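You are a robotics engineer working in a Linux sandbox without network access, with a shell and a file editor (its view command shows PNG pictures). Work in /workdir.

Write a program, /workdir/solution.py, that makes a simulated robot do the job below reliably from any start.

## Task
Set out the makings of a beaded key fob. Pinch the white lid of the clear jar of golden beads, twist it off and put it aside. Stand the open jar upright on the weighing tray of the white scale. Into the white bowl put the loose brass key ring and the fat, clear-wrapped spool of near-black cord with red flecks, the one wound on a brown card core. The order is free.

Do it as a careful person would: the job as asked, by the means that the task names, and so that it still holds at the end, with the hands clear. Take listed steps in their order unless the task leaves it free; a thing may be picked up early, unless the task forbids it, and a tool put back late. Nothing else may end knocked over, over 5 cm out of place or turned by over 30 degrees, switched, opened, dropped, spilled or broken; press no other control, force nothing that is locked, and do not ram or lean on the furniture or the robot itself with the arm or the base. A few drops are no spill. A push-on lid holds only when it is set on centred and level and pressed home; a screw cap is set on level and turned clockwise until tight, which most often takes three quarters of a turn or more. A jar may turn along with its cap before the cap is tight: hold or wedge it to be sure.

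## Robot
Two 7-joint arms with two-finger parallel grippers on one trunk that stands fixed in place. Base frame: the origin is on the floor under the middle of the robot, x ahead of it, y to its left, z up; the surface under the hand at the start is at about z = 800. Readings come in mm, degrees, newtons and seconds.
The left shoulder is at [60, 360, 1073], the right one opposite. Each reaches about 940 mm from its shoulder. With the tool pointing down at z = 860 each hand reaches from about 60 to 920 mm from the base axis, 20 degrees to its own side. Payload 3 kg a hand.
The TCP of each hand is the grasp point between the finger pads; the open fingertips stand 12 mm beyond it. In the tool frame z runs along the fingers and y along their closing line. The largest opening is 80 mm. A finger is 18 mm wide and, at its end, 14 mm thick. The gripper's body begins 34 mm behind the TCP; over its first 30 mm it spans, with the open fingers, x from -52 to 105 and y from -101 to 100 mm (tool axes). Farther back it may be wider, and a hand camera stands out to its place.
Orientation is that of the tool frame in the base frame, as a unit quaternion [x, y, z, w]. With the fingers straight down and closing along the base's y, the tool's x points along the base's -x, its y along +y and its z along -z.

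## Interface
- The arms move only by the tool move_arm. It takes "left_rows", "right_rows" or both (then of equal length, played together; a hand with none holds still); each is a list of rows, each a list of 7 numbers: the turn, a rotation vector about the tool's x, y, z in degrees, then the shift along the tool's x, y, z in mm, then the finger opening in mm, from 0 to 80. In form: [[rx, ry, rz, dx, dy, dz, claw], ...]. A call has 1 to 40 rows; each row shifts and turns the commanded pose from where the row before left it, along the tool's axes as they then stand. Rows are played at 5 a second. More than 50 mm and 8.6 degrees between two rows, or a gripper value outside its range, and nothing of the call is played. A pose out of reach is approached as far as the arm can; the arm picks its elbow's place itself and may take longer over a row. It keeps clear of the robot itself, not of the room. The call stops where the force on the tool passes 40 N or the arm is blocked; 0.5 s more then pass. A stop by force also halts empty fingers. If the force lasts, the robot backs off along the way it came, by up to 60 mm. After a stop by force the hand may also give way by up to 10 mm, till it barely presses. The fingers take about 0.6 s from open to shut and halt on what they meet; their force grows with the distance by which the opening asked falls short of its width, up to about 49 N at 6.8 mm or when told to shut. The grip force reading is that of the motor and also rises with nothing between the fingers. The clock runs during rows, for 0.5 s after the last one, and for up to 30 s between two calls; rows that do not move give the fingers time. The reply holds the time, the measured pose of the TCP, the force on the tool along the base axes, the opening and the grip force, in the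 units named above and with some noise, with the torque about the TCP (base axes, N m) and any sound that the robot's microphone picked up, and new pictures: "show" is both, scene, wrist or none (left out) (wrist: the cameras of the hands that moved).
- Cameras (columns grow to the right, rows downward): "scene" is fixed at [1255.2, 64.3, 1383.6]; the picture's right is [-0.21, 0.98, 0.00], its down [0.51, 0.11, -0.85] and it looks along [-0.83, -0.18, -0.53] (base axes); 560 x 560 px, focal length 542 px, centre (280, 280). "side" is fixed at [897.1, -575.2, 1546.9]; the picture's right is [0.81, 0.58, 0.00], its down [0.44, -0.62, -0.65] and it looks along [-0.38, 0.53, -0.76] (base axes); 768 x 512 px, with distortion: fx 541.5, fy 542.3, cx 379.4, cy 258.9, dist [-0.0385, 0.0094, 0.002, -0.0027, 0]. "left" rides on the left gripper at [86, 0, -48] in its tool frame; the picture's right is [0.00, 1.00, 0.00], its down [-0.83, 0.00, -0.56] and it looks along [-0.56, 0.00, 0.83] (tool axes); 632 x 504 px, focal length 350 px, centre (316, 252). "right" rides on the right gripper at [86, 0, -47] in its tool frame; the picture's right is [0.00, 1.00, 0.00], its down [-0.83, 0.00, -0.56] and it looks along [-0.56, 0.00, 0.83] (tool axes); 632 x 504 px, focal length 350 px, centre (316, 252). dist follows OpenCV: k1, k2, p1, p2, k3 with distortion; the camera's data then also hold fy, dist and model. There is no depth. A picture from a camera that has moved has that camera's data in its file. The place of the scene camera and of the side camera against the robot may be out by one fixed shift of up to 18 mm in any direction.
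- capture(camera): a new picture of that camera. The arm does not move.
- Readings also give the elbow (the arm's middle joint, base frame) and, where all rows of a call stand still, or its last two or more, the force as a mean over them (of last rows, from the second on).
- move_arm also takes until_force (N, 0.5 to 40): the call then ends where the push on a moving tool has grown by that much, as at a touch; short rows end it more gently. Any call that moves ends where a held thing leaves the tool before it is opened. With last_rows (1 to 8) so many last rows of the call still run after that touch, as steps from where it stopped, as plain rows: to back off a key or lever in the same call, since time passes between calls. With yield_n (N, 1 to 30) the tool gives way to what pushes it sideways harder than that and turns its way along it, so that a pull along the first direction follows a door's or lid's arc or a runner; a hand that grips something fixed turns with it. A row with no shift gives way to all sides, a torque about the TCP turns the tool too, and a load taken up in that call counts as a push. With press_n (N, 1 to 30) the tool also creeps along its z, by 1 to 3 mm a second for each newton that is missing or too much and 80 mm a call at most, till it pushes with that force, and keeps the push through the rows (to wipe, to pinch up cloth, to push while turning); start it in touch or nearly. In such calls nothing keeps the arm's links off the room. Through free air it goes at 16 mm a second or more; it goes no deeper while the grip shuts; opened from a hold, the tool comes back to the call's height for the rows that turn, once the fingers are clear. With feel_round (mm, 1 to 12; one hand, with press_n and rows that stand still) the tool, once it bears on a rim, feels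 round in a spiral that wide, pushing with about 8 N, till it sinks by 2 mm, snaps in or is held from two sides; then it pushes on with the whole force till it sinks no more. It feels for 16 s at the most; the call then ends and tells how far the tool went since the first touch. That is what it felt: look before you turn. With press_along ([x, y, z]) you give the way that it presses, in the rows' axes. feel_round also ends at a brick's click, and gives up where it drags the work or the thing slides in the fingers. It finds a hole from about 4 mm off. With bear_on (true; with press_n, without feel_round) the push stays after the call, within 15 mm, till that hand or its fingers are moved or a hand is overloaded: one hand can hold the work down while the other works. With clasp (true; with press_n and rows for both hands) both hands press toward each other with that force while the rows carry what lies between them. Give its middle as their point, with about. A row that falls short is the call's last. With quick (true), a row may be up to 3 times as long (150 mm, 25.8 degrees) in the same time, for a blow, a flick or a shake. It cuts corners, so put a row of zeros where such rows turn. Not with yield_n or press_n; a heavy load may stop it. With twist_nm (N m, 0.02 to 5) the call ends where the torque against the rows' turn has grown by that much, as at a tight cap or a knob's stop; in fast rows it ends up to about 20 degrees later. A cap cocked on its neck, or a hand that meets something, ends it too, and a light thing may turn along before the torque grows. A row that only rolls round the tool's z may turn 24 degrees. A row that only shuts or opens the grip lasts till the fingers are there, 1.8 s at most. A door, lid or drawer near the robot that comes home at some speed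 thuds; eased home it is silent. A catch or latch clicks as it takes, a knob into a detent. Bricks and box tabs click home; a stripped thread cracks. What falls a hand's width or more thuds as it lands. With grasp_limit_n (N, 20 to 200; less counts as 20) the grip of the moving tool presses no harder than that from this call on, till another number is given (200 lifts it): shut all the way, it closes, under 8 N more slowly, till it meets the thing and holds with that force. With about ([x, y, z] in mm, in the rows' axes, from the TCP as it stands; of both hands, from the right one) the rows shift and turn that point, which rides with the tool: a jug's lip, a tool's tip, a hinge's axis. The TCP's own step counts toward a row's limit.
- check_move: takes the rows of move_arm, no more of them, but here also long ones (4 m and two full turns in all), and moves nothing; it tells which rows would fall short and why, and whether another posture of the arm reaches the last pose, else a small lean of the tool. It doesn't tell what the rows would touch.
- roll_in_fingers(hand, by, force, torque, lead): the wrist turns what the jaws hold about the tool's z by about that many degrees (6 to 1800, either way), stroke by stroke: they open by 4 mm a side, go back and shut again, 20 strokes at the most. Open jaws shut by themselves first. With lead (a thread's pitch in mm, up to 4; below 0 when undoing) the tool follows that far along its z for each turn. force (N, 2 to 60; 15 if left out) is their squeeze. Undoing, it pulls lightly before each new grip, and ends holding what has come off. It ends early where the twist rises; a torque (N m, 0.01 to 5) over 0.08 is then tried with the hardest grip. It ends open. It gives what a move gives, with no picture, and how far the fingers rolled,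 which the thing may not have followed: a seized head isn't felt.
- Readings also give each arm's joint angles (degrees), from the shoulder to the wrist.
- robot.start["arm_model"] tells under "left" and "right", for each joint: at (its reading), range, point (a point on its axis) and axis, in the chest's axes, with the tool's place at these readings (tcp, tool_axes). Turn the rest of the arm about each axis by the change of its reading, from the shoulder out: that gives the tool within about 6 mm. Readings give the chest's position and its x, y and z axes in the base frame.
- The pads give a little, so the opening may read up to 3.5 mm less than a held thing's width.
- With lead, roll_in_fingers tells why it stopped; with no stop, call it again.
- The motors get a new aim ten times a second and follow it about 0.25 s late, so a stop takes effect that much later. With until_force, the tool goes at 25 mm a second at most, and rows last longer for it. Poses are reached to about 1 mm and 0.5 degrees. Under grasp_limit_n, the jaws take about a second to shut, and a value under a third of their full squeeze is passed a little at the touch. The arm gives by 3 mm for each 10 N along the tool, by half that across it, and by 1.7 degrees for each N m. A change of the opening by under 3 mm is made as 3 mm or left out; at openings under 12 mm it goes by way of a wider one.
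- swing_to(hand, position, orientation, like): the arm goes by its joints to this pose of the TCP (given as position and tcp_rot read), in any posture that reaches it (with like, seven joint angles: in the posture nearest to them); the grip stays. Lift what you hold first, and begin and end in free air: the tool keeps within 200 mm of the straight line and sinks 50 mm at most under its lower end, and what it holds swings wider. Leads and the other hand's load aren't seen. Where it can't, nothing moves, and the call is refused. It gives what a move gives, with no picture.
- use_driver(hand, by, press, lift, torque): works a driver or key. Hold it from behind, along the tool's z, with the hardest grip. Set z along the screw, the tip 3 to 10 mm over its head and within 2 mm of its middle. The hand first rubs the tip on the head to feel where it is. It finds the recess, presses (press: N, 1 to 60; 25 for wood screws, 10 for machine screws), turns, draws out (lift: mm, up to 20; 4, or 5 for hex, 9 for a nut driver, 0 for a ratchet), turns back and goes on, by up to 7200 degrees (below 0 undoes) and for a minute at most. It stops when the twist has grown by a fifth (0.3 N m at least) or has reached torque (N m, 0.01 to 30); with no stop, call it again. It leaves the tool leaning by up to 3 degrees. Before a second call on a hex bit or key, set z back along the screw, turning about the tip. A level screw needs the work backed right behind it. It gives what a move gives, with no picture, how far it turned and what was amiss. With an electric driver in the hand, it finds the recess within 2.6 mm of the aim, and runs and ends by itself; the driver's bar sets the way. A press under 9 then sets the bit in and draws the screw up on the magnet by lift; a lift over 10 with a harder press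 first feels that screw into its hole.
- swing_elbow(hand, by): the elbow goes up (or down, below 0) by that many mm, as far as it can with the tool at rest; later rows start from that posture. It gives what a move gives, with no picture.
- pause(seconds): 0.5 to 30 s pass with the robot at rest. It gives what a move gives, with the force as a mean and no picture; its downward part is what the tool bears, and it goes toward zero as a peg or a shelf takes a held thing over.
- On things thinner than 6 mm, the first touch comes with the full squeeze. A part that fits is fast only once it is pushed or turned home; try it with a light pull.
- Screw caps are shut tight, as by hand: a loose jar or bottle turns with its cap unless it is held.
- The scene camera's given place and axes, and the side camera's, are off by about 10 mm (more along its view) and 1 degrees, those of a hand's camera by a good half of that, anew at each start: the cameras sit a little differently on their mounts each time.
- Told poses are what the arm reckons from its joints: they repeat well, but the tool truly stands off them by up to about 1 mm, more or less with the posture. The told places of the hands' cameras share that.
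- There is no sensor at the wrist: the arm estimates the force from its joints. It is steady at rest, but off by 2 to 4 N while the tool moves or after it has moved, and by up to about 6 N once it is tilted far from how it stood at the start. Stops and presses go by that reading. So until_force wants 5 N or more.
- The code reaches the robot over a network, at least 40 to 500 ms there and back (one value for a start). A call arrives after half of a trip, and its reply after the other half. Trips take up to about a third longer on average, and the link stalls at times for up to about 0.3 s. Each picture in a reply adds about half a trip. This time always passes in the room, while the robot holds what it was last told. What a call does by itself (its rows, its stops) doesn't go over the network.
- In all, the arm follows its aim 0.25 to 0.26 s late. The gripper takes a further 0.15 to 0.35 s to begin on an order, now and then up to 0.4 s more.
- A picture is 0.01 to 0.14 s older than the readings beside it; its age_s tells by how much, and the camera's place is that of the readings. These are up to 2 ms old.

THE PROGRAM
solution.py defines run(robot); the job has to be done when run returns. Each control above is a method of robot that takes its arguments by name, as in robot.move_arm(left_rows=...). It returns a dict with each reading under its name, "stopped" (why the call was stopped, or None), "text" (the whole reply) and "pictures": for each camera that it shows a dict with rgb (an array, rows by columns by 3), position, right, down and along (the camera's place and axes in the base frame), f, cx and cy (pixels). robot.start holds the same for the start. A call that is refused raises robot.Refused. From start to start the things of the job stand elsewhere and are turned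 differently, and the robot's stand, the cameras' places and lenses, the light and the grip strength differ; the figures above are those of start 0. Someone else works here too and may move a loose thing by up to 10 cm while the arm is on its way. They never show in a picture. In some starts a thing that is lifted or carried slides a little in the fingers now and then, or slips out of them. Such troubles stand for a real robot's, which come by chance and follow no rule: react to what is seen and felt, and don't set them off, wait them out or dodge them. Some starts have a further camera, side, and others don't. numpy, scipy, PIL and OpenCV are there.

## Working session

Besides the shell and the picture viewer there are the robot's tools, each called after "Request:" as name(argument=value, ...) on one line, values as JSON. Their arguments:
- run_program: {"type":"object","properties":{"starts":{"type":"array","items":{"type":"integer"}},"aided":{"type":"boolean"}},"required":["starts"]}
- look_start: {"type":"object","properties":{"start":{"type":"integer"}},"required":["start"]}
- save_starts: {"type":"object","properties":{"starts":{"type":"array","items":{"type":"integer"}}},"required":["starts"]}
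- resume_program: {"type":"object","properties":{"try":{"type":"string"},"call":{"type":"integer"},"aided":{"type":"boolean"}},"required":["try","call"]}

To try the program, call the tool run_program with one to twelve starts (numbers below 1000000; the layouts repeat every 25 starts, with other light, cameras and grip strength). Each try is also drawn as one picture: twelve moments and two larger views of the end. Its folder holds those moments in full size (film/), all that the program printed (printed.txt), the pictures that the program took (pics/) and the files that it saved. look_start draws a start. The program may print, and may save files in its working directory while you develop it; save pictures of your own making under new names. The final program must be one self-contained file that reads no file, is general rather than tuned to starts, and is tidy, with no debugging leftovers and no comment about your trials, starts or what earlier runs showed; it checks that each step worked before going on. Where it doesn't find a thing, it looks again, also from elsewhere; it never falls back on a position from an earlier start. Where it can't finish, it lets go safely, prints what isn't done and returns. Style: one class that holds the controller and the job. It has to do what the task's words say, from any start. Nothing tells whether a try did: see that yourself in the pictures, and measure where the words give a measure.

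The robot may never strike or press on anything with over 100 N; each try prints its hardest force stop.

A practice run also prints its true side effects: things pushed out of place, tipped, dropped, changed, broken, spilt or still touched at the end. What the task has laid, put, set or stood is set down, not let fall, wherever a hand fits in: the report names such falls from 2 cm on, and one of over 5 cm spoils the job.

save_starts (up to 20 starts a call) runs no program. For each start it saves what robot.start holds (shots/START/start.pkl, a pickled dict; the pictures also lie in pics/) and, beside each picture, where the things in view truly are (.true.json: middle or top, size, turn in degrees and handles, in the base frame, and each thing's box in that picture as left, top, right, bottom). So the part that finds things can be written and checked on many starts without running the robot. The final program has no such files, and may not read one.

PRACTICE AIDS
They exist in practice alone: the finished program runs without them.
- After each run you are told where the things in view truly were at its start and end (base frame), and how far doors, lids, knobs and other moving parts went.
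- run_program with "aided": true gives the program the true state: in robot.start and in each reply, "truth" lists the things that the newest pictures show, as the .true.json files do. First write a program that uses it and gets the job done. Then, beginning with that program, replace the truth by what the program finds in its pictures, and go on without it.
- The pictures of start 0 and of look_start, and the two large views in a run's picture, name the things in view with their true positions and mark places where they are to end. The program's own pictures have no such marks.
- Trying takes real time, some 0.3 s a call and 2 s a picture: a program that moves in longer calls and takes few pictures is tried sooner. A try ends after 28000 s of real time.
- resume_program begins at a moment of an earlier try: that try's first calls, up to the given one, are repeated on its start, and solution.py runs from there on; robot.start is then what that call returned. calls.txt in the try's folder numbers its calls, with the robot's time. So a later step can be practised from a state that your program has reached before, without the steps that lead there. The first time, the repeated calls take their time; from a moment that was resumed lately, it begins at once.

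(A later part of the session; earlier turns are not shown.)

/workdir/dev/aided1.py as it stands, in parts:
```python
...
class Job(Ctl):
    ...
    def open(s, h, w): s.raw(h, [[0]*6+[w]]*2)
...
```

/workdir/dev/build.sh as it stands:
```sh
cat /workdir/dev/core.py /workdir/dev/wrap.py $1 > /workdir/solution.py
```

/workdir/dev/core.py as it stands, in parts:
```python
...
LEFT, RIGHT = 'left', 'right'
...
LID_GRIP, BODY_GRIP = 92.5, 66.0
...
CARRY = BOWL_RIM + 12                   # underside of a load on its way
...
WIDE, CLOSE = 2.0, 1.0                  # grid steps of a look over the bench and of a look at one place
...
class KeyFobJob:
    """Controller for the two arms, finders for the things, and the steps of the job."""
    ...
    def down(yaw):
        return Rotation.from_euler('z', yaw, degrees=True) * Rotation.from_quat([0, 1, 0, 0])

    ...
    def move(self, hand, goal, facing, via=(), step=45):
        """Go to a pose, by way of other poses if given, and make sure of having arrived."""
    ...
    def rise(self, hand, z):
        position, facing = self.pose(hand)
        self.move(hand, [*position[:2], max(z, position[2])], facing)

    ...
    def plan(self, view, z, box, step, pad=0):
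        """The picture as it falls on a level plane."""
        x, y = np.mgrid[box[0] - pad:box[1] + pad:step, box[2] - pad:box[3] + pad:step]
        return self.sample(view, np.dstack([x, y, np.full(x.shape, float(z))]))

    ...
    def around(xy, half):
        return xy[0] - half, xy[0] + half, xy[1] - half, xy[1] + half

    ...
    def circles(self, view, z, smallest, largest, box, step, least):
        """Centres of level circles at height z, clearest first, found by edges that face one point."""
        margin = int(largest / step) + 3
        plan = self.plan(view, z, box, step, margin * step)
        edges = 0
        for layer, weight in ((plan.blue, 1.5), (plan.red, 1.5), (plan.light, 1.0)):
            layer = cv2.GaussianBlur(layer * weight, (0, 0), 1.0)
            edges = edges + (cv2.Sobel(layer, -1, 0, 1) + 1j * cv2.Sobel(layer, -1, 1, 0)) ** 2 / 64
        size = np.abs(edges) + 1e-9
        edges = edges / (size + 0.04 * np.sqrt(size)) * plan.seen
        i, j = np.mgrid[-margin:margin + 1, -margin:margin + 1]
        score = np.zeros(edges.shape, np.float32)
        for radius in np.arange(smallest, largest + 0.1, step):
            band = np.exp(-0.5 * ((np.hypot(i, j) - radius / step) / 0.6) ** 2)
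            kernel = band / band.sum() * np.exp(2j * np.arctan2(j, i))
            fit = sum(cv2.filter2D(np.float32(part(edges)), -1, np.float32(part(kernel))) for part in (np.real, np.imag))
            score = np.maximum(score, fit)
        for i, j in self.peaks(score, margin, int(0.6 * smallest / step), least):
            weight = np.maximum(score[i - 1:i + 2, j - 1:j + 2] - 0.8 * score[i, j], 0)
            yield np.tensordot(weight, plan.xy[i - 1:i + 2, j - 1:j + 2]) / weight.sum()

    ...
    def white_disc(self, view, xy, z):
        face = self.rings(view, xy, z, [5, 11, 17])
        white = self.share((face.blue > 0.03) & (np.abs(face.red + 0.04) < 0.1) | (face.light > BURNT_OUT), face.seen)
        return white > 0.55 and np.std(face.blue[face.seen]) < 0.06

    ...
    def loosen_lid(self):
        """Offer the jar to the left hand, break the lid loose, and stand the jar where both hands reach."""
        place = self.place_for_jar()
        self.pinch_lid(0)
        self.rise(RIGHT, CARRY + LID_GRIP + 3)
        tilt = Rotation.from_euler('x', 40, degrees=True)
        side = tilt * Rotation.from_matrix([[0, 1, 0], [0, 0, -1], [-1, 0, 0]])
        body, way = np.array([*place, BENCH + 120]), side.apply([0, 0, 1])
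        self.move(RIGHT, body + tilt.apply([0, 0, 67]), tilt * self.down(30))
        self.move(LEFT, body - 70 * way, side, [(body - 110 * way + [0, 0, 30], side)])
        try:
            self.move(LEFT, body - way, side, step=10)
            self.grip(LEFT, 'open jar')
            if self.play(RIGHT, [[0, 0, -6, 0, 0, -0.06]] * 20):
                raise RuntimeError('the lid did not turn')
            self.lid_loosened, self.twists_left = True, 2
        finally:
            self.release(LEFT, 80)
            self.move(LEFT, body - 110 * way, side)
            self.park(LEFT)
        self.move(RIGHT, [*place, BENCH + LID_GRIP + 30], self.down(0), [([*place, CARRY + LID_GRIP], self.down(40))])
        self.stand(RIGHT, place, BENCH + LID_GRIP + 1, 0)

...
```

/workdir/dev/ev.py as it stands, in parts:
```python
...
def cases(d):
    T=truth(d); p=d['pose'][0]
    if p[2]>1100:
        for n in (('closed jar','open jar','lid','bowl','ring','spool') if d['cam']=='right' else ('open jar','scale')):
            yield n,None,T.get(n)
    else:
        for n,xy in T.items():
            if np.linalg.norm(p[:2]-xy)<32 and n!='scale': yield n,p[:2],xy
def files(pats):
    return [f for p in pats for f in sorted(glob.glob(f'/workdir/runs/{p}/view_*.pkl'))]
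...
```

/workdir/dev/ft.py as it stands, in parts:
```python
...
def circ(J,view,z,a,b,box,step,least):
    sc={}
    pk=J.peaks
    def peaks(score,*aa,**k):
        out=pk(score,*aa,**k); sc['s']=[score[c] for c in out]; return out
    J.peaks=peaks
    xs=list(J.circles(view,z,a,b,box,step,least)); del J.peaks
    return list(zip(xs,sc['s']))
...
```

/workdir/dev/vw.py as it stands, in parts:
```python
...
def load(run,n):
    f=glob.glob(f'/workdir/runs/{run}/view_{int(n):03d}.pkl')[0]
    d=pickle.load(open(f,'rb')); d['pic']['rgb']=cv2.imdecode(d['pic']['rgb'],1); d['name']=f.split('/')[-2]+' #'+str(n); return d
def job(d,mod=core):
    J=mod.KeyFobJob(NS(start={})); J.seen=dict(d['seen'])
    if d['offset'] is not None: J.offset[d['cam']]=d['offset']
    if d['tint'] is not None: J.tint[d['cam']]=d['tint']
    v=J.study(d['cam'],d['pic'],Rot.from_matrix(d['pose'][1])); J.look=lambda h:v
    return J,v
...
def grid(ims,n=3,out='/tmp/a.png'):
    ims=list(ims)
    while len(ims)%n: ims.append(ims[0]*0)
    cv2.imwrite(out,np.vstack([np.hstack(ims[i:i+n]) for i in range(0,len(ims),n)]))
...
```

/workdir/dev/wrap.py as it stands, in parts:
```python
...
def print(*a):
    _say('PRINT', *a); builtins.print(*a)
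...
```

```bash
cd /workdir; ls; ls dev; cat dev/vw.py; cat dev/ev.py; ls -d */028_* runs/028* 2>/dev/null | head -20
```

```text
dev
pics
runs
shots
solution.py
start0
aided1.py
base.py
build.sh
c1.py
c2.py
c3.py
c4.py
c5.py
c6.py
core.py
core_v15.py
core_v17.py
data.py
e1.py
e10.py
e2.py
e2b.py
e3.py
e5.py
e6.py
e7.py
e8.py
e9.py
ev.py
extra.py
f1.py
f2.py
ft.py
mont.py
rule.py
sheet.py
stress.py
tab.py
vis.py
vw.py
wrap.py
x1.py
x2.py
import pickle,glob,sys,cv2,numpy as np,os
from types import SimpleNamespace as NS
from scipy.spatial.transform import Rotation as Rot
import core
def load(run,n):
    f=glob.glob(f'/workdir/runs/{run}/view_{int(n):03d}.pkl')[0]
    d=pickle.load(open(f,'rb')); d['pic']['rgb']=cv2.imdecode(d['pic']['rgb'],1); d['name']=f.split('/')[-2]+' #'+str(n); return d
def job(d,mod=core):
    J=mod.KeyFobJob(NS(start={})); J.seen=dict(d['seen'])
    if d['offset'] is not None: J.offset[d['cam']]=d['offset']
    if d['tint'] is not None: J.tint[d['cam']]=d['tint']
    v=J.study(d['cam'],d['pic'],Rot.from_matrix(d['pose'][1])); J.look=lambda h:v
    return J,v
def allviews(pat):
    for f in sorted(glob.glob(f'/workdir/runs/{pat}/view_*.pkl')): yield load(f.split('/')[-2],f[-7:-4])
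def grid(ims,n=3,out='/tmp/a.png'):
    ims=list(ims)
    while len(ims)%n: ims.append(ims[0]*0)
    cv2.imwrite(out,np.vstack([np.hstack(ims[i:i+n]) for i in range(0,len(ims),n)]))
if __name__=='__main__':
    ims=[]
    for a in sys.argv[1:]:
        run,ns=a.split(':')
        for n in ns.split(','):
            d=load(run,n); im=d['pic']['rgb'][...,::-1].copy(); cv2.putText(im,d['name'],(4,16),0,0.5,(0,255,255),1); ims.append(im)
    grid(ims)
"""Labelled evaluation. cases(): (view d, name, mode, truth xy or None)."""
from vw import *
from multiprocessing import Pool
import functools
KEY=('bead jar','bead jar lid','bead bowl','brass key ring','wrapped red and teal spool','bench scale')
@functools.lru_cache(None)
def timeline(run):
    return {int(f[-7:-4]):{t['name']:t for t in pickle.load(open(f,'rb')).get('truth') or [] if 'centre' in t and t['name'] in KEY} for f in sorted(glob.glob(f'/workdir/runs/{run}/view_*.pkl'))}
def truth(d):
    run,n=d['name'].split(' #'); L=timeline(run); n=int(n); T=dict(L[n])
    for k in KEY:
        if k not in T:
            a=[L[m][k] for m in L if m<n and k in L[m]][-1:]+[L[m][k] for m in L if m>n and k in L[m]][:1]
            if a: T[k]=a[0]
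    out={}
    jar,lid=T.get('bead jar'),T.get('bead jar lid')
    c=lambda t:np.array(t['centre'],float)
    if jar and jar['tilt']<10 and c(jar)[2]<870:
        on=lid and np.linalg.norm(c(lid)-c(jar)-[0,0,43])<6
        out['closed jar' if on else 'open jar']=c(jar)[:2]
    if lid and c(lid)[2]<812 and lid['tilt']<10: out['lid']=c(lid)[:2]
    if 'bead bowl' in T: out['bowl']=c(T['bead bowl'])[:2]
    r=T.get('brass key ring')
    if r and c(r)[2]<804: out['ring']=c(r)[:2]
    s=T.get('wrapped red and teal spool')
    if s and c(s)[2]<822: out['spool']=c(s)[:2]
    if 'bench scale' in T: out['scale']=c(T['bench scale'])[:2]+[18,0]
    return out
ZTOP={'closed jar':896,'open jar':877,'lid':815,'bowl':846,'ring':802,'spool':836,'scale':818}
def inview(J,v,name,xy):
    rad={'bowl':50,'scale':100,'spool':40}.get(name,25)
    return J.rings(v,xy,ZTOP[name],[rad]).seen.mean()>0.95
def cases(d):
    T=truth(d); p=d['pose'][0]
    if p[2]>1100:
        for n in (('closed jar','open jar','lid','bowl','ring','spool') if d['cam']=='right' else ('open jar','scale')):
            yield n,None,T.get(n)
    else:
        for n,xy in T.items():
            if np.linalg.norm(p[:2]-xy)<32 and n!='scale': yield n,p[:2],xy
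def files(pats):
    return [f for p in pats for f in sorted(glob.glob(f'/workdir/runs/{p}/view_*.pkl'))]
def one(f):
    d=load(f.split('/')[-2],f[-7:-4]); J,v=job(d); res=[]
    for n,near,xy in cases(d):
        if NAMES and n not in NAMES: continue
        J.seen=dict(d['seen']); J.seen.pop('spool',None) if near is None else 0
        t=J.spot(d['cam'],n,near)
        vis=xy is not None and (near is not None or inview(J,v,n,xy))
        err=None if t is None or xy is None else float(np.linalg.norm(t.xy-xy))
        cal=d['offset'] is not None
        if t is None: k='miss' if vis else 'none'
        elif xy is None or err>(32 if near is None or n=='spool' else 16): k='false'
        else: k='hit'
        res.append((n,'far' if near is None else 'load' if d['load'] else 'near',k,err if cal else None,d['name'],None if t is None else np.round(t.xy).astype(int).tolist()))
    return res
NAMES=os.environ.get('N','').split(',') if os.environ.get('N') else None
if __name__=='__main__':
    cv2.setNumThreads(1)
    R=sum(Pool().map(one,files(sys.argv[1:] or ['016_*'])),[])
    for key in sorted({r[:2] for r in R}):
        rs=[r for r in R if r[:2]==key]; e=[r[3] for r in rs if r[2]=='hit' and r[3] is not None]
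        print(key,{k:sum(r[2]==k for r in rs) for k in('hit','miss','false','none')},'err50/max',np.round(np.percentile(e,[50,100]),1) if e else '')
        for k in('miss','false'):
            L=[r[4].replace('_start','/').replace(' ','')+(str(r[5]).replace(' ','') if k=='false' else '') for r in rs if r[2]==k]
            if L: print('    ',k,' '.join(L[:10]))
runs/028_start100
runs/028_start100
runs/028_start101
runs/028_start101
runs/028_start102
runs/028_start102
runs/028_start103
runs/028_start103
runs/028_start104
runs/028_start104
runs/028_start105
runs/028_start105
runs/028_start106
runs/028_start106
runs/028_start107
runs/028_start107
runs/028_start96
runs/028_start96
runs/028_start97
runs/028_start97
```

```bash
cd /workdir/dev; export OMP_NUM_THREADS=1 OPENBLAS_NUM_THREADS=1; cat > t1.py <<'E'
from vw import *
ims=[]
for n in (8,10,12):
    d=load('028_start97',n); J,v=job(d)
    T={t['name']:t for t in d['truth'] if 'centre' in t}
    print(n,T['bead jar lid'],d['offset'],d['pose'][0])
    xy=np.array(T['bead jar lid']['centre'][:2])
    pl=J.plan(v,896,J.around(xy,50),0.2)
    im=np.uint8(np.clip(np.exp(pl.light),0,255)); im=cv2.cvtColor(im,cv2.COLOR_GRAY2BGR)
    for c in list(J.circles(v,896,22,27,J.around(xy,30),1.0,0.4)):
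        print('  ',c)
        cv2.circle(im,tuple(int(q) for q in ((c-xy+50)/0.2)[::-1]),int(25/0.2),(0,0,255),1)
    for c in list(J.circles(v,896,22,30,J.around(xy,30),1.0,0.4)):
        print('  w',c)
    ims.append(im)
grid(ims)
E
python3 t1.py
```

```text
8 {'name': 'bead jar lid', 'centre': [673.0, -44.0, 889.0], 'size': [51.0, 51.0, 15.0], 'yaw': -5.0, 'tilt': 0, 'foot_top_z': [881.0, 896.0]} None [671.1 -35.1 957. ]
   [670.99533517 -47.08915991]
  w [671.00815812 -47.03487837]
10 {'name': 'bead jar lid', 'centre': [673.0, -44.0, 889.0], 'size': [51.0, 51.0, 15.0], 'yaw': -5.0, 'tilt': 0, 'foot_top_z': [881.0, 896.0]} None [670.9 -47.3 955.3]
   [672.25902508 -42.37758874]
  w [672.1026427  -42.19406291]
12 {'name': 'bead jar lid', 'centre': [673.0, -44.0, 889.0], 'size': [51.0, 51.0, 15.0], 'yaw': -5.0, 'tilt': 0, 'foot_top_z': [881.0, 896.0]} [-3.73955766 -1.39065084] [675.3 -46.  956.1]
   [663.04418007 -45.07343992]
   [673.85419715 -45.04271793]
  w [674.03905862 -45.15370523]
  w [663.04418007 -45.07343992]
```

View /tmp/a.png

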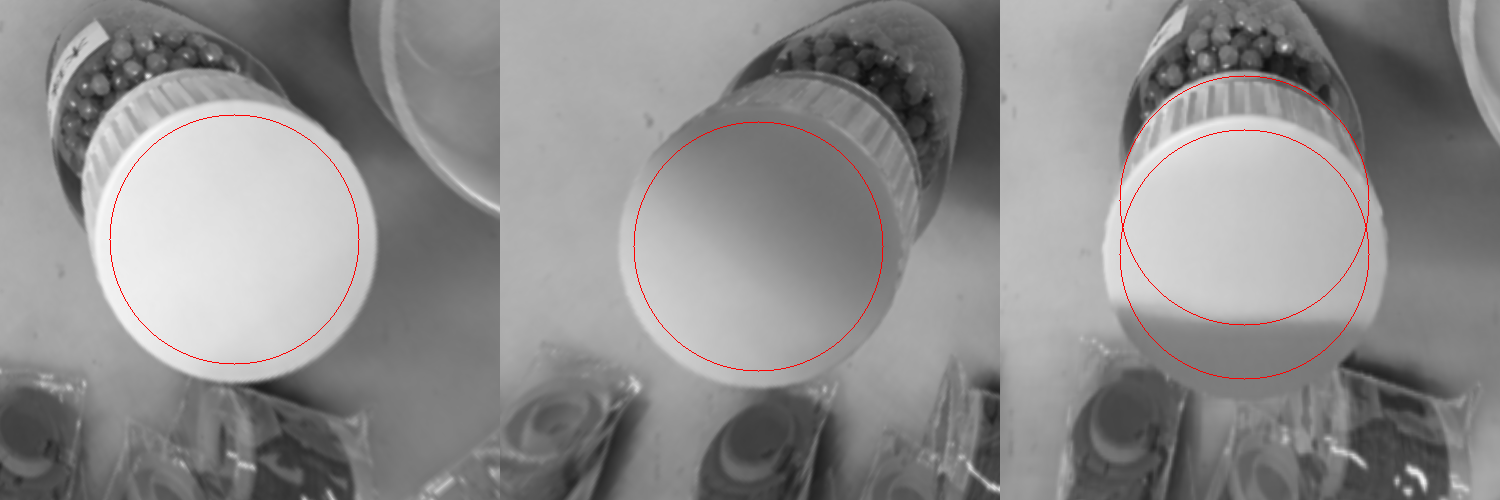

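```bash
cd /workdir/dev; export OMP_NUM_THREADS=1 OPENBLAS_NUM_THREADS=1; ls ../runs | sed 's/_start.*//' | uniq -c | tr '\n' ' '; cat > t2.py <<'E'
from ev import *
import inspect,textwrap
src=textwrap.dedent(inspect.getsource(core.KeyFobJob.circles))
src=src.replace("score = np.maximum(score, fit)","best=np.where(fit>score,radius,locals().get('best',0)); score = np.maximum(score, fit)").replace("/ weight.sum()","/ weight.sum(), score[i,j], best[i,j]")
ns=dict(vars(core)); exec(src,ns); circ=ns['circles']
def one(f):
    d=load(f.split('/')[-2],f[-7:-4]); out=[]
    if d['pose'][0][2]>1100 or d['load'] or not d['truth']: return out
    cs=[c for c in cases(d) if c[0] in('closed jar','lid','open jar')]
    if not cs: return out
    J,v=job(d)
    for n,near,xy in cs:
        z={'closed jar':896,'lid':815,'open jar':877}[n]
        if abs(d['pose'][0][2]-z-60)>8: continue
        L=[]
        for c,s,r in circ(J,v,z,20,32,J.around(near,30),1.0,0.3):
            if n=='open jar' or J.white_disc(v,c,z): L.append((np.round(np.linalg.norm(c-xy),1),round(float(s),2),float(r)))
        out.append((n,d['name'],L))
    return out
if __name__=='__main__':
    cv2.setNumThreads(1)
    R=sum(Pool().map(one,files(['016_*','017_*','020_*','028_*'])),[])
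    for n in('closed jar','lid','open jar'):
        rs=[r for r in R if r[0]==n and r[2]]
        print(n,len(rs),'radius',np.percentile([r[2][0][2] for r in rs],[0,5,25,50,75,95,100]),'score',np.percentile([r[2][0][1] for r in rs],[0,5,50]))
        m=sorted(rs,key=lambda r:r[2][0][1]-(r[2][1][1] if len(r[2])>1 else 0))
        for r in m[:8]: print('   ',r[1],[tuple(map(float,x)) for x in r[2][:3]])
E
python3 t2.py
```

```text
      1 003       1 004       1 005       1 006       1 007      10 008       3 009       1 010       1 011       1 012       1 013       1 014      12 015      12 016      12 017       1 018       1 019      12 020       1 021       1 022       1 023       1 024       1 025       1 026       1 027      12 028 closed jar 210 radius [21. 22. 23. 25. 26. 28. 28.] score [0.49 0.52 0.69]
    020_start95 #012 [(1.2, 0.62, 25.0), (11.1, 0.53, 23.0)]
    017_start76 #012 [(1.2, 0.64, 25.0), (12.0, 0.54, 22.0)]
    028_start105 #012 [(1.5, 0.67, 23.0), (11.1, 0.56, 21.0)]
    028_start97 #026 [(0.9, 0.61, 28.0), (10.3, 0.5, 25.0)]
    028_start97 #081 [(1.5, 0.61, 28.0), (13.2, 0.5, 24.0)]
    016_start70 #012 [(0.6, 0.65, 25.0), (8.4, 0.53, 24.0)]
    028_start101 #012 [(0.3, 0.65, 26.0), (10.7, 0.53, 23.0)]
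    028_start97 #040 [(1.1, 0.62, 28.0), (11.7, 0.5, 25.0)]
lid 4 radius [23.  23.  23.  23.  23.5 24.7 25. ] score [0.75  0.753 0.775]
    016_start62 #051 [(1.2, 0.75, 23.0)]
    016_start72 #046 [(1.9, 0.77, 25.0)]
    016_start62 #049 [(3.2, 0.78, 23.0)]
    017_start62 #049 [(0.2, 0.78, 23.0)]
open jar 147 radius [20. 20. 21. 23. 26. 28. 29.] score [0.64 0.66 0.73]
    016_start58 #050 [(5.7, 0.69, 28.0), (4.8, 0.68, 20.0)]
    016_start74 #049 [(2.5, 0.71, 28.0), (10.4, 0.69, 20.0)]
    016_start68 #050 [(4.7, 0.65, 27.0), (8.3, 0.61, 27.0)]
    020_start84 #049 [(10.9, 0.66, 23.0), (4.5, 0.61, 27.0)]
    016_start58 #065 [(1.5, 0.72, 23.0), (10.4, 0.66, 20.0)]
    028_start96 #049 [(4.0, 0.69, 21.0), (17.6, 0.6, 23.0)]
    016_start60 #049 [(9.6, 0.66, 25.0), (5.2, 0.57, 29.0), (41.3, 0.34, 22.0)]
    020_start87 #048 [(3.3, 0.7, 22.0), (12.2, 0.59, 24.0)]
```

```bash
cd /workdir/dev; export OMP_NUM_THREADS=1 OPENBLAS_NUM_THREADS=1; nproc; time N="closed jar,open jar,bowl,lid" python3 ev.py '020_*' '028_*' '017_*'; cp core.py core_v28.py
python3 - <<'E'
s=open('core.py').read()
s=s.replace('''        """Centres of level circles at height z, clearest first, found by edges that face one point."""
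        margin''','''        """Centres of level circles at height z, clearest first, found by edges that face one point."""
        if step == CLOSE:               # from near by, the camera's uncertain height makes sizes less sure
            smallest, largest = round(0.92 * smallest), round(1.1 * largest)
        margin''')
open('core.py','w').write(s)
E
N="closed jar,open jar,bowl,lid" python3 ev.py '020_*' '028_*' '017_*'
```

```text
1
('bowl', 'far') {'hit': 169, 'miss': 0, 'false': 0, 'none': 75} err50/max [ 5.8 15. ]
('bowl', 'load') {'hit': 65, 'miss': 0, 'false': 0, 'none': 0} err50/max [ 3.1 12.5]
('bowl', 'near') {'hit': 167, 'miss': 0, 'false': 0, 'none': 0} err50/max [1.3 9.1]
('closed jar', 'far') {'hit': 50, 'miss': 0, 'false': 0, 'none': 194} err50/max [2.5 2.5]
('closed jar', 'near') {'hit': 158, 'miss': 0, 'false': 2, 'none': 0} err50/max [ 1.2 13.2]
     false 017/62#008[572,-221] 017/62#012[555,-212]
('lid', 'far') {'hit': 152, 'miss': 0, 'false': 2, 'none': 90} err50/max [ 3.5 18.6]
     false 028/103#041[796,-376] 028/103#089[792,-378]
('lid', 'near') {'hit': 1, 'miss': 0, 'false': 0, 'none': 0} err50/max [0.2 0.2]
('open jar', 'far') {'hit': 110, 'miss': 1, 'false': 4, 'none': 234} err50/max [ 9.7 27.3]
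     miss 017/77#042
     false 028/102#031[747,-280] 028/102#062[747,-280] 017/60#124[709,218] 017/82#095[662,203]
('open jar', 'load') {'hit': 34, 'miss': 0, 'false': 0, 'none': 0} err50/max [1.4 3.9]
('open jar', 'near') {'hit': 108, 'miss': 0, 'false': 0, 'none': 0} err50/max [1.5 3.6]
('bowl', 'far') {'hit': 169, 'miss': 0, 'false': 0, 'none': 75} err50/max [ 5.8 15. ]
('bowl', 'load') {'hit': 65, 'miss': 0, 'false': 0, 'none': 0} err50/max [3.9 8.9]
('bowl', 'near') {'hit': 167, 'miss': 0, 'false': 0, 'none': 0} err50/max [1.4 7.5]
('closed jar', 'far') {'hit': 50, 'miss': 0, 'false': 0, 'none': 194} err50/max [2.5 2.5]
('closed jar', 'near') {'hit': 158, 'miss': 0, 'false': 2, 'none': 0} err50/max [1.1 3. ]
     false 017/62#008[572,-221] 017/62#012[555,-212]
('lid', 'far') {'hit': 152, 'miss': 0, 'false': 2, 'none': 90} err50/max [ 3.5 18.6]
     false 028/103#041[796,-376] 028/103#089[792,-378]
('lid', 'near') {'hit': 1, 'miss': 0, 'false': 0, 'none': 0} err50/max [0.2 0.2]
('open jar', 'far') {'hit': 110, 'miss': 1, 'false': 4, 'none': 234} err50/max [ 9.7 27.3]
     miss 017/77#042
     false 028/102#031[747,-280] 028/102#062[747,-280] 017/60#124[709,218] 017/82#095[662,203]
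('open jar', 'load') {'hit': 34, 'miss': 0, 'false': 0, 'none': 0} err50/max [1.4 3.6]
('open jar', 'near') {'hit': 108, 'miss': 0, 'false': 0, 'none': 0} err50/max [1.4 3.5]
real	1m27.023s
user	2m33.594s
sys	0m10.424s
```

```bash
cd /workdir; head -40 runs/028_start102/log.txt | cut -c1-190; echo; sed -n 14,34p runs/028_start98/log.txt | cut -c1-190; echo; grep -n "lid" runs/028_start103/log.txt | cut -c1-170 | tail -12
```

```text
#1 1.1 l clear_hands.release.fingers 2 [545.1, 168.4, 1161.9] [0, 0, 0] F [0.0, 0.0, 0.0] o 80.0 0.0 
#2 3.1 l park.travel.move 7 [439.8, 460.8, 1129.3] [0, 0, 0] F [1.1, -1.0, 0.1] o 80.0 0.1 
#3 4.2 r clear_hands.release.fingers 2 [550.3, -299.5, 1119.3] [0, 0, 0] F [-0.2, -0.1, 0.8] o 80.0 0.1 
#4 6.6 r park.travel.move 5 [440.9, -478.8, 1129.9] [0, 0, 0] F [-0.8, 0.2, 1.5] o 80.0 0.0 
#5 9.3 r map_bench.travel.move 6 [520.0, -232.2, 1130.2] [0, 0, 0] F [-0.3, 0.2, 0.9] o 80.0 0.1 
#6 look r
      spot ['right', 'closed jar'] -> {'xy': [629.47, -355.56], 'z': 896.0, 'yaw': 0.0} 
      spot ['right', 'spool'] -> {'xy': [756.12, -334.61], 'z': 868.0, 'yaw': -10.0, 'upright': False, 'merit': 1.95} 
      spot ['right', 'bowl'] -> {'xy': [647.99, 9.79], 'z': 846.0, 'yaw': 0.0} 
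#7 12.7 r sight.travel.move 6 [628.2, -354.2, 956.9] [0, 0, 40] F [-0.5, -0.2, 0.2] o 80.0 0.1 
#8 look r
      spot ['right', 'closed jar'] -> {'xy': [628.63, -363.44], 'z': 896.0, 'yaw': 0.0} 
#9 15.7 r sight.travel.move 10 [628.5, -363.0, 955.7] [0, 0, -40] F [0.3, -0.8, 1.8] o 80.0 0.0 
#10 look r
      spot ['right', 'closed jar'] -> {'xy': [632.39, -355.44], 'z': 896.0, 'yaw': 0.0} 
#11 17.7 r sight.travel.move 5 [635.3, -361.9, 955.3] [0, 0, 0] F [-0.7, -1.8, 1.1] o 80.0 0.0 
#12 look r
      spot ['right', 'closed jar'] -> {'xy': [635.21, -362.0], 'z': 896.0, 'yaw': 0.0} 
      calibrate ['right', 'closed jar'] -> None [-6.2 -2.9]
      free_place [] -> [684. -62.] 
      spot ['right', 'closed jar'] -> {'xy': [635.22, -362.06], 'z': 896.0, 'yaw': 0.0} 
#13 21.5 r loosen_lid.pinch_lid.lower 14 [635.4, -362.0, 892.7] [0, 0, 0] F [-1.2, -1.1, 1.7] o 80.0 0.0 
#14 23.0 r pinch_lid.grip.fingers 2 [635.3, -362.0, 892.8] [0, 0, 0] F [-1.3, -1.2, 1.4] o 49.4 38.9 
#15 24.2 r loosen_lid.rise.move 3 [635.3, -361.8, 953.6] [0, 0, 0] F [-0.7, -1.8, 0.4] o 49.4 38.4 
#16 25.7 r put_lid_aside.loosen_lid.move 11 [652.3, -272.3, 959.4] [13, -5, 10] F [0.4, -2.7, -1.4] o 0.0 0.0 stopped in row 4 (right hand): the held thing left the tool; the commanded pose 
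PRINT Trouble: the closed jar slipped out of the fingers.
#17 26.8 l clear_hands.release.fingers 2 [440.0, 460.4, 1129.4] [0, 0, 0] F [1.0, 1.4, 0.0] o 80.0 0.1 
#18 28.3 r clear_hands.release.fingers 2 [652.5, -272.4, 959.4] [13, -5, 10] F [0.7, -2.5, -0.9] o 19.9 0.0 
#19 30.5 r park.travel.move 8 [440.0, -480.0, 1129.7] [0, 0, 0] F [-0.6, -1.5, -0.9] o 80.0 0.0 
#20 32.4 r map_bench.travel.move 6 [519.9, -229.4, 1129.6] [0, 0, 0] F [0.5, -2.0, 1.3] o 80.0 0.1 
#21 look r
      spot ['right', 'closed jar'] -> None 
#22 34.2 r search.travel.move 3 [650.1, -229.8, 1130.1] [0, 0, 0] F [0.1, -0.4, 1.5] o 80.0 0.1 
#23 look r
      spot ['right', 'closed jar'] -> None 
#24 36.5 r search.travel.move 6 [520.0, -430.5, 1130.4] [0, 0, 0] F [0.8, -0.5, 2.2] o 80.0 0.1 
#25 look r
      spot ['right', 'closed jar'] -> None 
#26 39.7 r search.travel.move 7 [432.1, -130.2, 1128.1] [0, 0, 0] F [-1.3, 0.4, 0.8] o 80.0 0.0 
#27 look r

#10 look r
      spot ['right', 'closed jar'] -> {'xy': [574.31, -355.62], 'z': 896.0, 'yaw': 0.0} 
#11 16.9 r sight.travel.move 6 [578.3, -352.9, 956.0] [0, 0, 0] F [0.2, 0.0, -1.0] o 80.0 0.0 
#12 look r
      spot ['right', 'closed jar'] -> {'xy': [578.49, -353.1], 'z': 896.0, 'yaw': 0.0} 
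      calibrate ['right', 'closed jar'] -> None [-1.7  4.6]
      free_place [] -> [ 606. -107.] 
      spot ['right', 'closed jar'] -> {'xy': [578.44, -353.07], 'z': 896.0, 'yaw': 0.0} 
#13 20.7 r loosen_lid.pinch_lid.lower 15 [578.4, -353.1, 892.7] [0, 0, 0] F [0.6, 0.2, -1.4] o 80.0 0.1 
#14 22.8 r pinch_lid.grip.fingers 2 [578.5, -353.3, 892.8] [0, 0, 0] F [0.5, 0.4, -1.3] o 49.7 47.6 
#15 24.0 r loosen_lid.rise.move 3 [578.2, -352.9, 953.5] [0, 0, 0] F [-0.2, 0.3, -2.4] o 49.7 48.1 
#16 25.9 r put_lid_aside.loosen_lid.move 9 [598.5, -203.4, 966.6] [27, -12, 19] F [0.0, 2.2, -0.1] o 0.0 36.5 stopped in row 7 (right hand): the held thing left the tool; the commanded pose 
PRINT Trouble: the closed jar slipped out of the fingers.
#17 26.9 l clear_hands.release.fingers 2 [439.6, 459.6, 1130.4] [0, 0, 0] F [0.2, 0.2, 0.7] o 80.0 0.1 
#18 28.3 r clear_hands.release.fingers 2 [598.4, -203.5, 966.6] [27, -12, 18] F [-0.2, 2.1, -0.3] o 20.0 0.1 
#19 30.5 r park.travel.move 8 [441.1, -480.4, 1130.1] [0, 0, 0] F [0.4, 1.5, -2.1] o 79.9 0.1 
#20 32.3 r map_bench.travel.move 6 [519.4, -229.7, 1128.5] [0, 0, 0] F [0.2, 0.3, -1.2] o 79.9 0.0 
#21 look r
      spot ['right', 'closed jar'] -> {'xy': [581.5, -239.58], 'z': 896.0, 'yaw': 0.0} 
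      spot ['right', 'spool'] -> {'xy': [716.12, -288.61], 'z': 868.0, 'yaw': -10.0, 'upright': False, 'merit': 2.0} 
      spot ['right', 'bowl'] -> {'xy': [689.78, 76.18], 'z': 846.0, 'yaw': 0.0} 

34:#25 53.6 r loosen_lid.stand.lower 21 [657.0, -83.3, 893.6] [0, 0, 0] F [-0.8, -0.2, 0.8] o 49.2 41.7 stopped in row 17 (right hand): the force on the tool changed by a
39:#29 59.6 r pinch_lid.lower.move 14 [658.6, -83.5, 953.8] [0, 0, -110] F [-0.7, -0.5, -0.3] o 80.0 0.0 
40:#30 63.0 r unscrew_lid.pinch_lid.lower 14 [657.2, -82.6, 893.2] [0, 0, -110] F [-0.4, -0.4, 0.8] o 80.0 0.0 
41:#31 64.9 r pinch_lid.grip.fingers 2 [657.1, -82.6, 893.2] [0, 0, -110] F [-0.4, -0.4, 0.7] o 49.8 41.5 
42:#32 73.1 r achieve.put_lid_aside.unscrew_lid 38 [659.2, -80.9, 894.8] [0, 0, 142] F [-5.6, -1.1, 26.7] o 49.8 42.3 
43:#33 74.2 r put_lid_aside.unscrew_lid.move 2 [655.3, -84.6, 923.0] [0, 0, 142] F [-0.3, 0.3, 0.2] o 49.8 41.1 
44:#34 75.1 r put_lid_aside.unscrew_lid.move 1 [658.5, -82.3, 936.9] [0, 0, 142] F [0.1, -0.1, 0.1] o 49.8 41.6 
48:#36 82.2 r put_lid_aside.carry_lid.move 31 [799.0, -373.6, 871.5] [0, 0, 1] F [-0.4, 0.4, 0.8] o 49.8 41.6 
49:#37 87.3 r carry_lid.stand.lower 27 [798.6, -374.1, 812.3] [0, 0, 0] F [-1.1, -0.4, 2.1] o 49.8 41.8 stopped in row 23 (right hand): the force on the tool changed by a
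54:      spot ['right', 'lid'] -> {'xy': [795.71, -375.81], 'z': 815.0, 'yaw': 0.0} 
171:      spot ['right', 'lid'] -> {'xy': [795.76, -375.88], 'z': 815.0, 'yaw': 0.0} 
188:PRINT Done: the lid twisted off and put aside
```

```bash
cd /workdir; grep -H "PRINT Trouble" runs/0{15,16,17,20,28}_*/log.txt | sed 's/runs.//; s/.log.txt:PRINT Trouble//' | uniq -c
```

```text
      1 015_start57: the open jar slipped out of the fingers.
      1 015_start57: the ring slipped out of the fingers.
      1 015_start57: the spool slipped out of the fingers.
      1 015_start57: the load came down on the rim of the bowl.
      1 015_start58: the fingers closed to 0 mm, which is not the spool.
      1 015_start58: the load came down on the rim of the bowl.
      1 015_start58: the place of the spool could not be confirmed.
      2 015_start58: the spool is not to be seen.
      1 015_start58: the place of the spool could not be confirmed.
      6 015_start60: the closed jar is not to be seen.
      6 015_start60: the open jar is not to be seen.
      3 015_start60: the bowl is not to be seen.
      1 015_start60: the ring is not to be seen.
      1 015_start60: the bowl is not to be seen.
      1 015_start60: the ring is not to be seen.
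     11 015_start60: the bowl is not to be seen.
      6 015_start61: the closed jar is not to be seen.
      6 015_start61: the open jar is not to be seen.
      2 015_start62: the lid has not come off.
      1 015_start62: the left hand was stopped on its way.
      3 015_start62: the closed jar is not to be seen.
      6 015_start62: the open jar is not to be seen.
      1 015_start62: the right hand was stopped on its way.
      5 015_start62: the hand met something beside the ring.
      1 015_start63: the spool is not to be seen.
      1 015_start65: the ring is not to be seen.
      1 015_start65: the ring slipped out of the fingers.
      5 015_start65: the spool is not to be seen.
      2 015_start66: the lid slipped out of the fingers.
      1 015_start68: the spool slipped out of the fingers.
      1 016_start57: the open jar slipped out of the fingers.
      1 016_start58: the open jar slipped out of the fingers.
      5 016_start60: the bowl is no longer in its place.
      1 016_start60: the ring is not to be seen.
      2 016_start61: the ring slipped out of the fingers.
      1 016_start62: the lid slipped out of the fingers.
     14 016_start62: the right hand does not reach [700.  -2. 906.].
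      1 016_start68: the ring slipped out of the fingers.
      1 016_start72: the lid slipped out of the fingers.
      1 016_start73: the fingers closed to 0 mm, which is not the spool.
      5 016_start73: the load does not go down into the bowl.
      6 017_start60: the hand met something beside the ring.
      1 017_start62: the lid slipped out of the fingers.
      1 017_start62: the bowl is no longer in its place.
      1 017_start81: the ring slipped out of the fingers.
      1 017_start82: the lid is not to be seen.
      1 017_start82: the fingers closed to 0 mm, which is not the ring.
      1 020_start84: the ring slipped out of the fingers.
      1 020_start89: the open jar slipped out of the fingers.
      1 020_start89: the ring slipped out of the fingers.
      2 020_start91: the ring slipped out of the fingers.
      2 020_start91: the spool slipped out of the fingers.
      1 020_start93: the ring slipped out of the fingers.
      1 020_start93: the spool slipped out of the fingers.
      1 020_start95: the spool slipped out of the fingers.
      1 028_start100: the hand met something beside the spool.
      1 028_start102: the closed jar slipped out of the fingers.
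      5 028_start102: the closed jar is not to be seen.
      2 028_start103: the open jar slipped out of the fingers.
      1 028_start107: the ring slipped out of the fingers.
      6 028_start97: the looks at the closed jar do not agree.
      1 028_start98: the closed jar slipped out of the fingers.
      1 028_start98: the spool slipped out of the fingers.
      1 028_start99: the ring slipped out of the fingers.
```

```bash
cd /workdir/dev; python3 - <<'E'
s=open('core.py').read()
s=s.replace('''        self.rise(RIGHT, CARRY + LID_GRIP + 3)
        tilt =''','''        self.rise(RIGHT, CARRY + LID_GRIP)
        self.move(RIGHT, [*place, CARRY + LID_GRIP], self.down(0))
        tilt =''')
open('core.py','w').write(s)
E
sh build.sh
```

```text
(no output)
```

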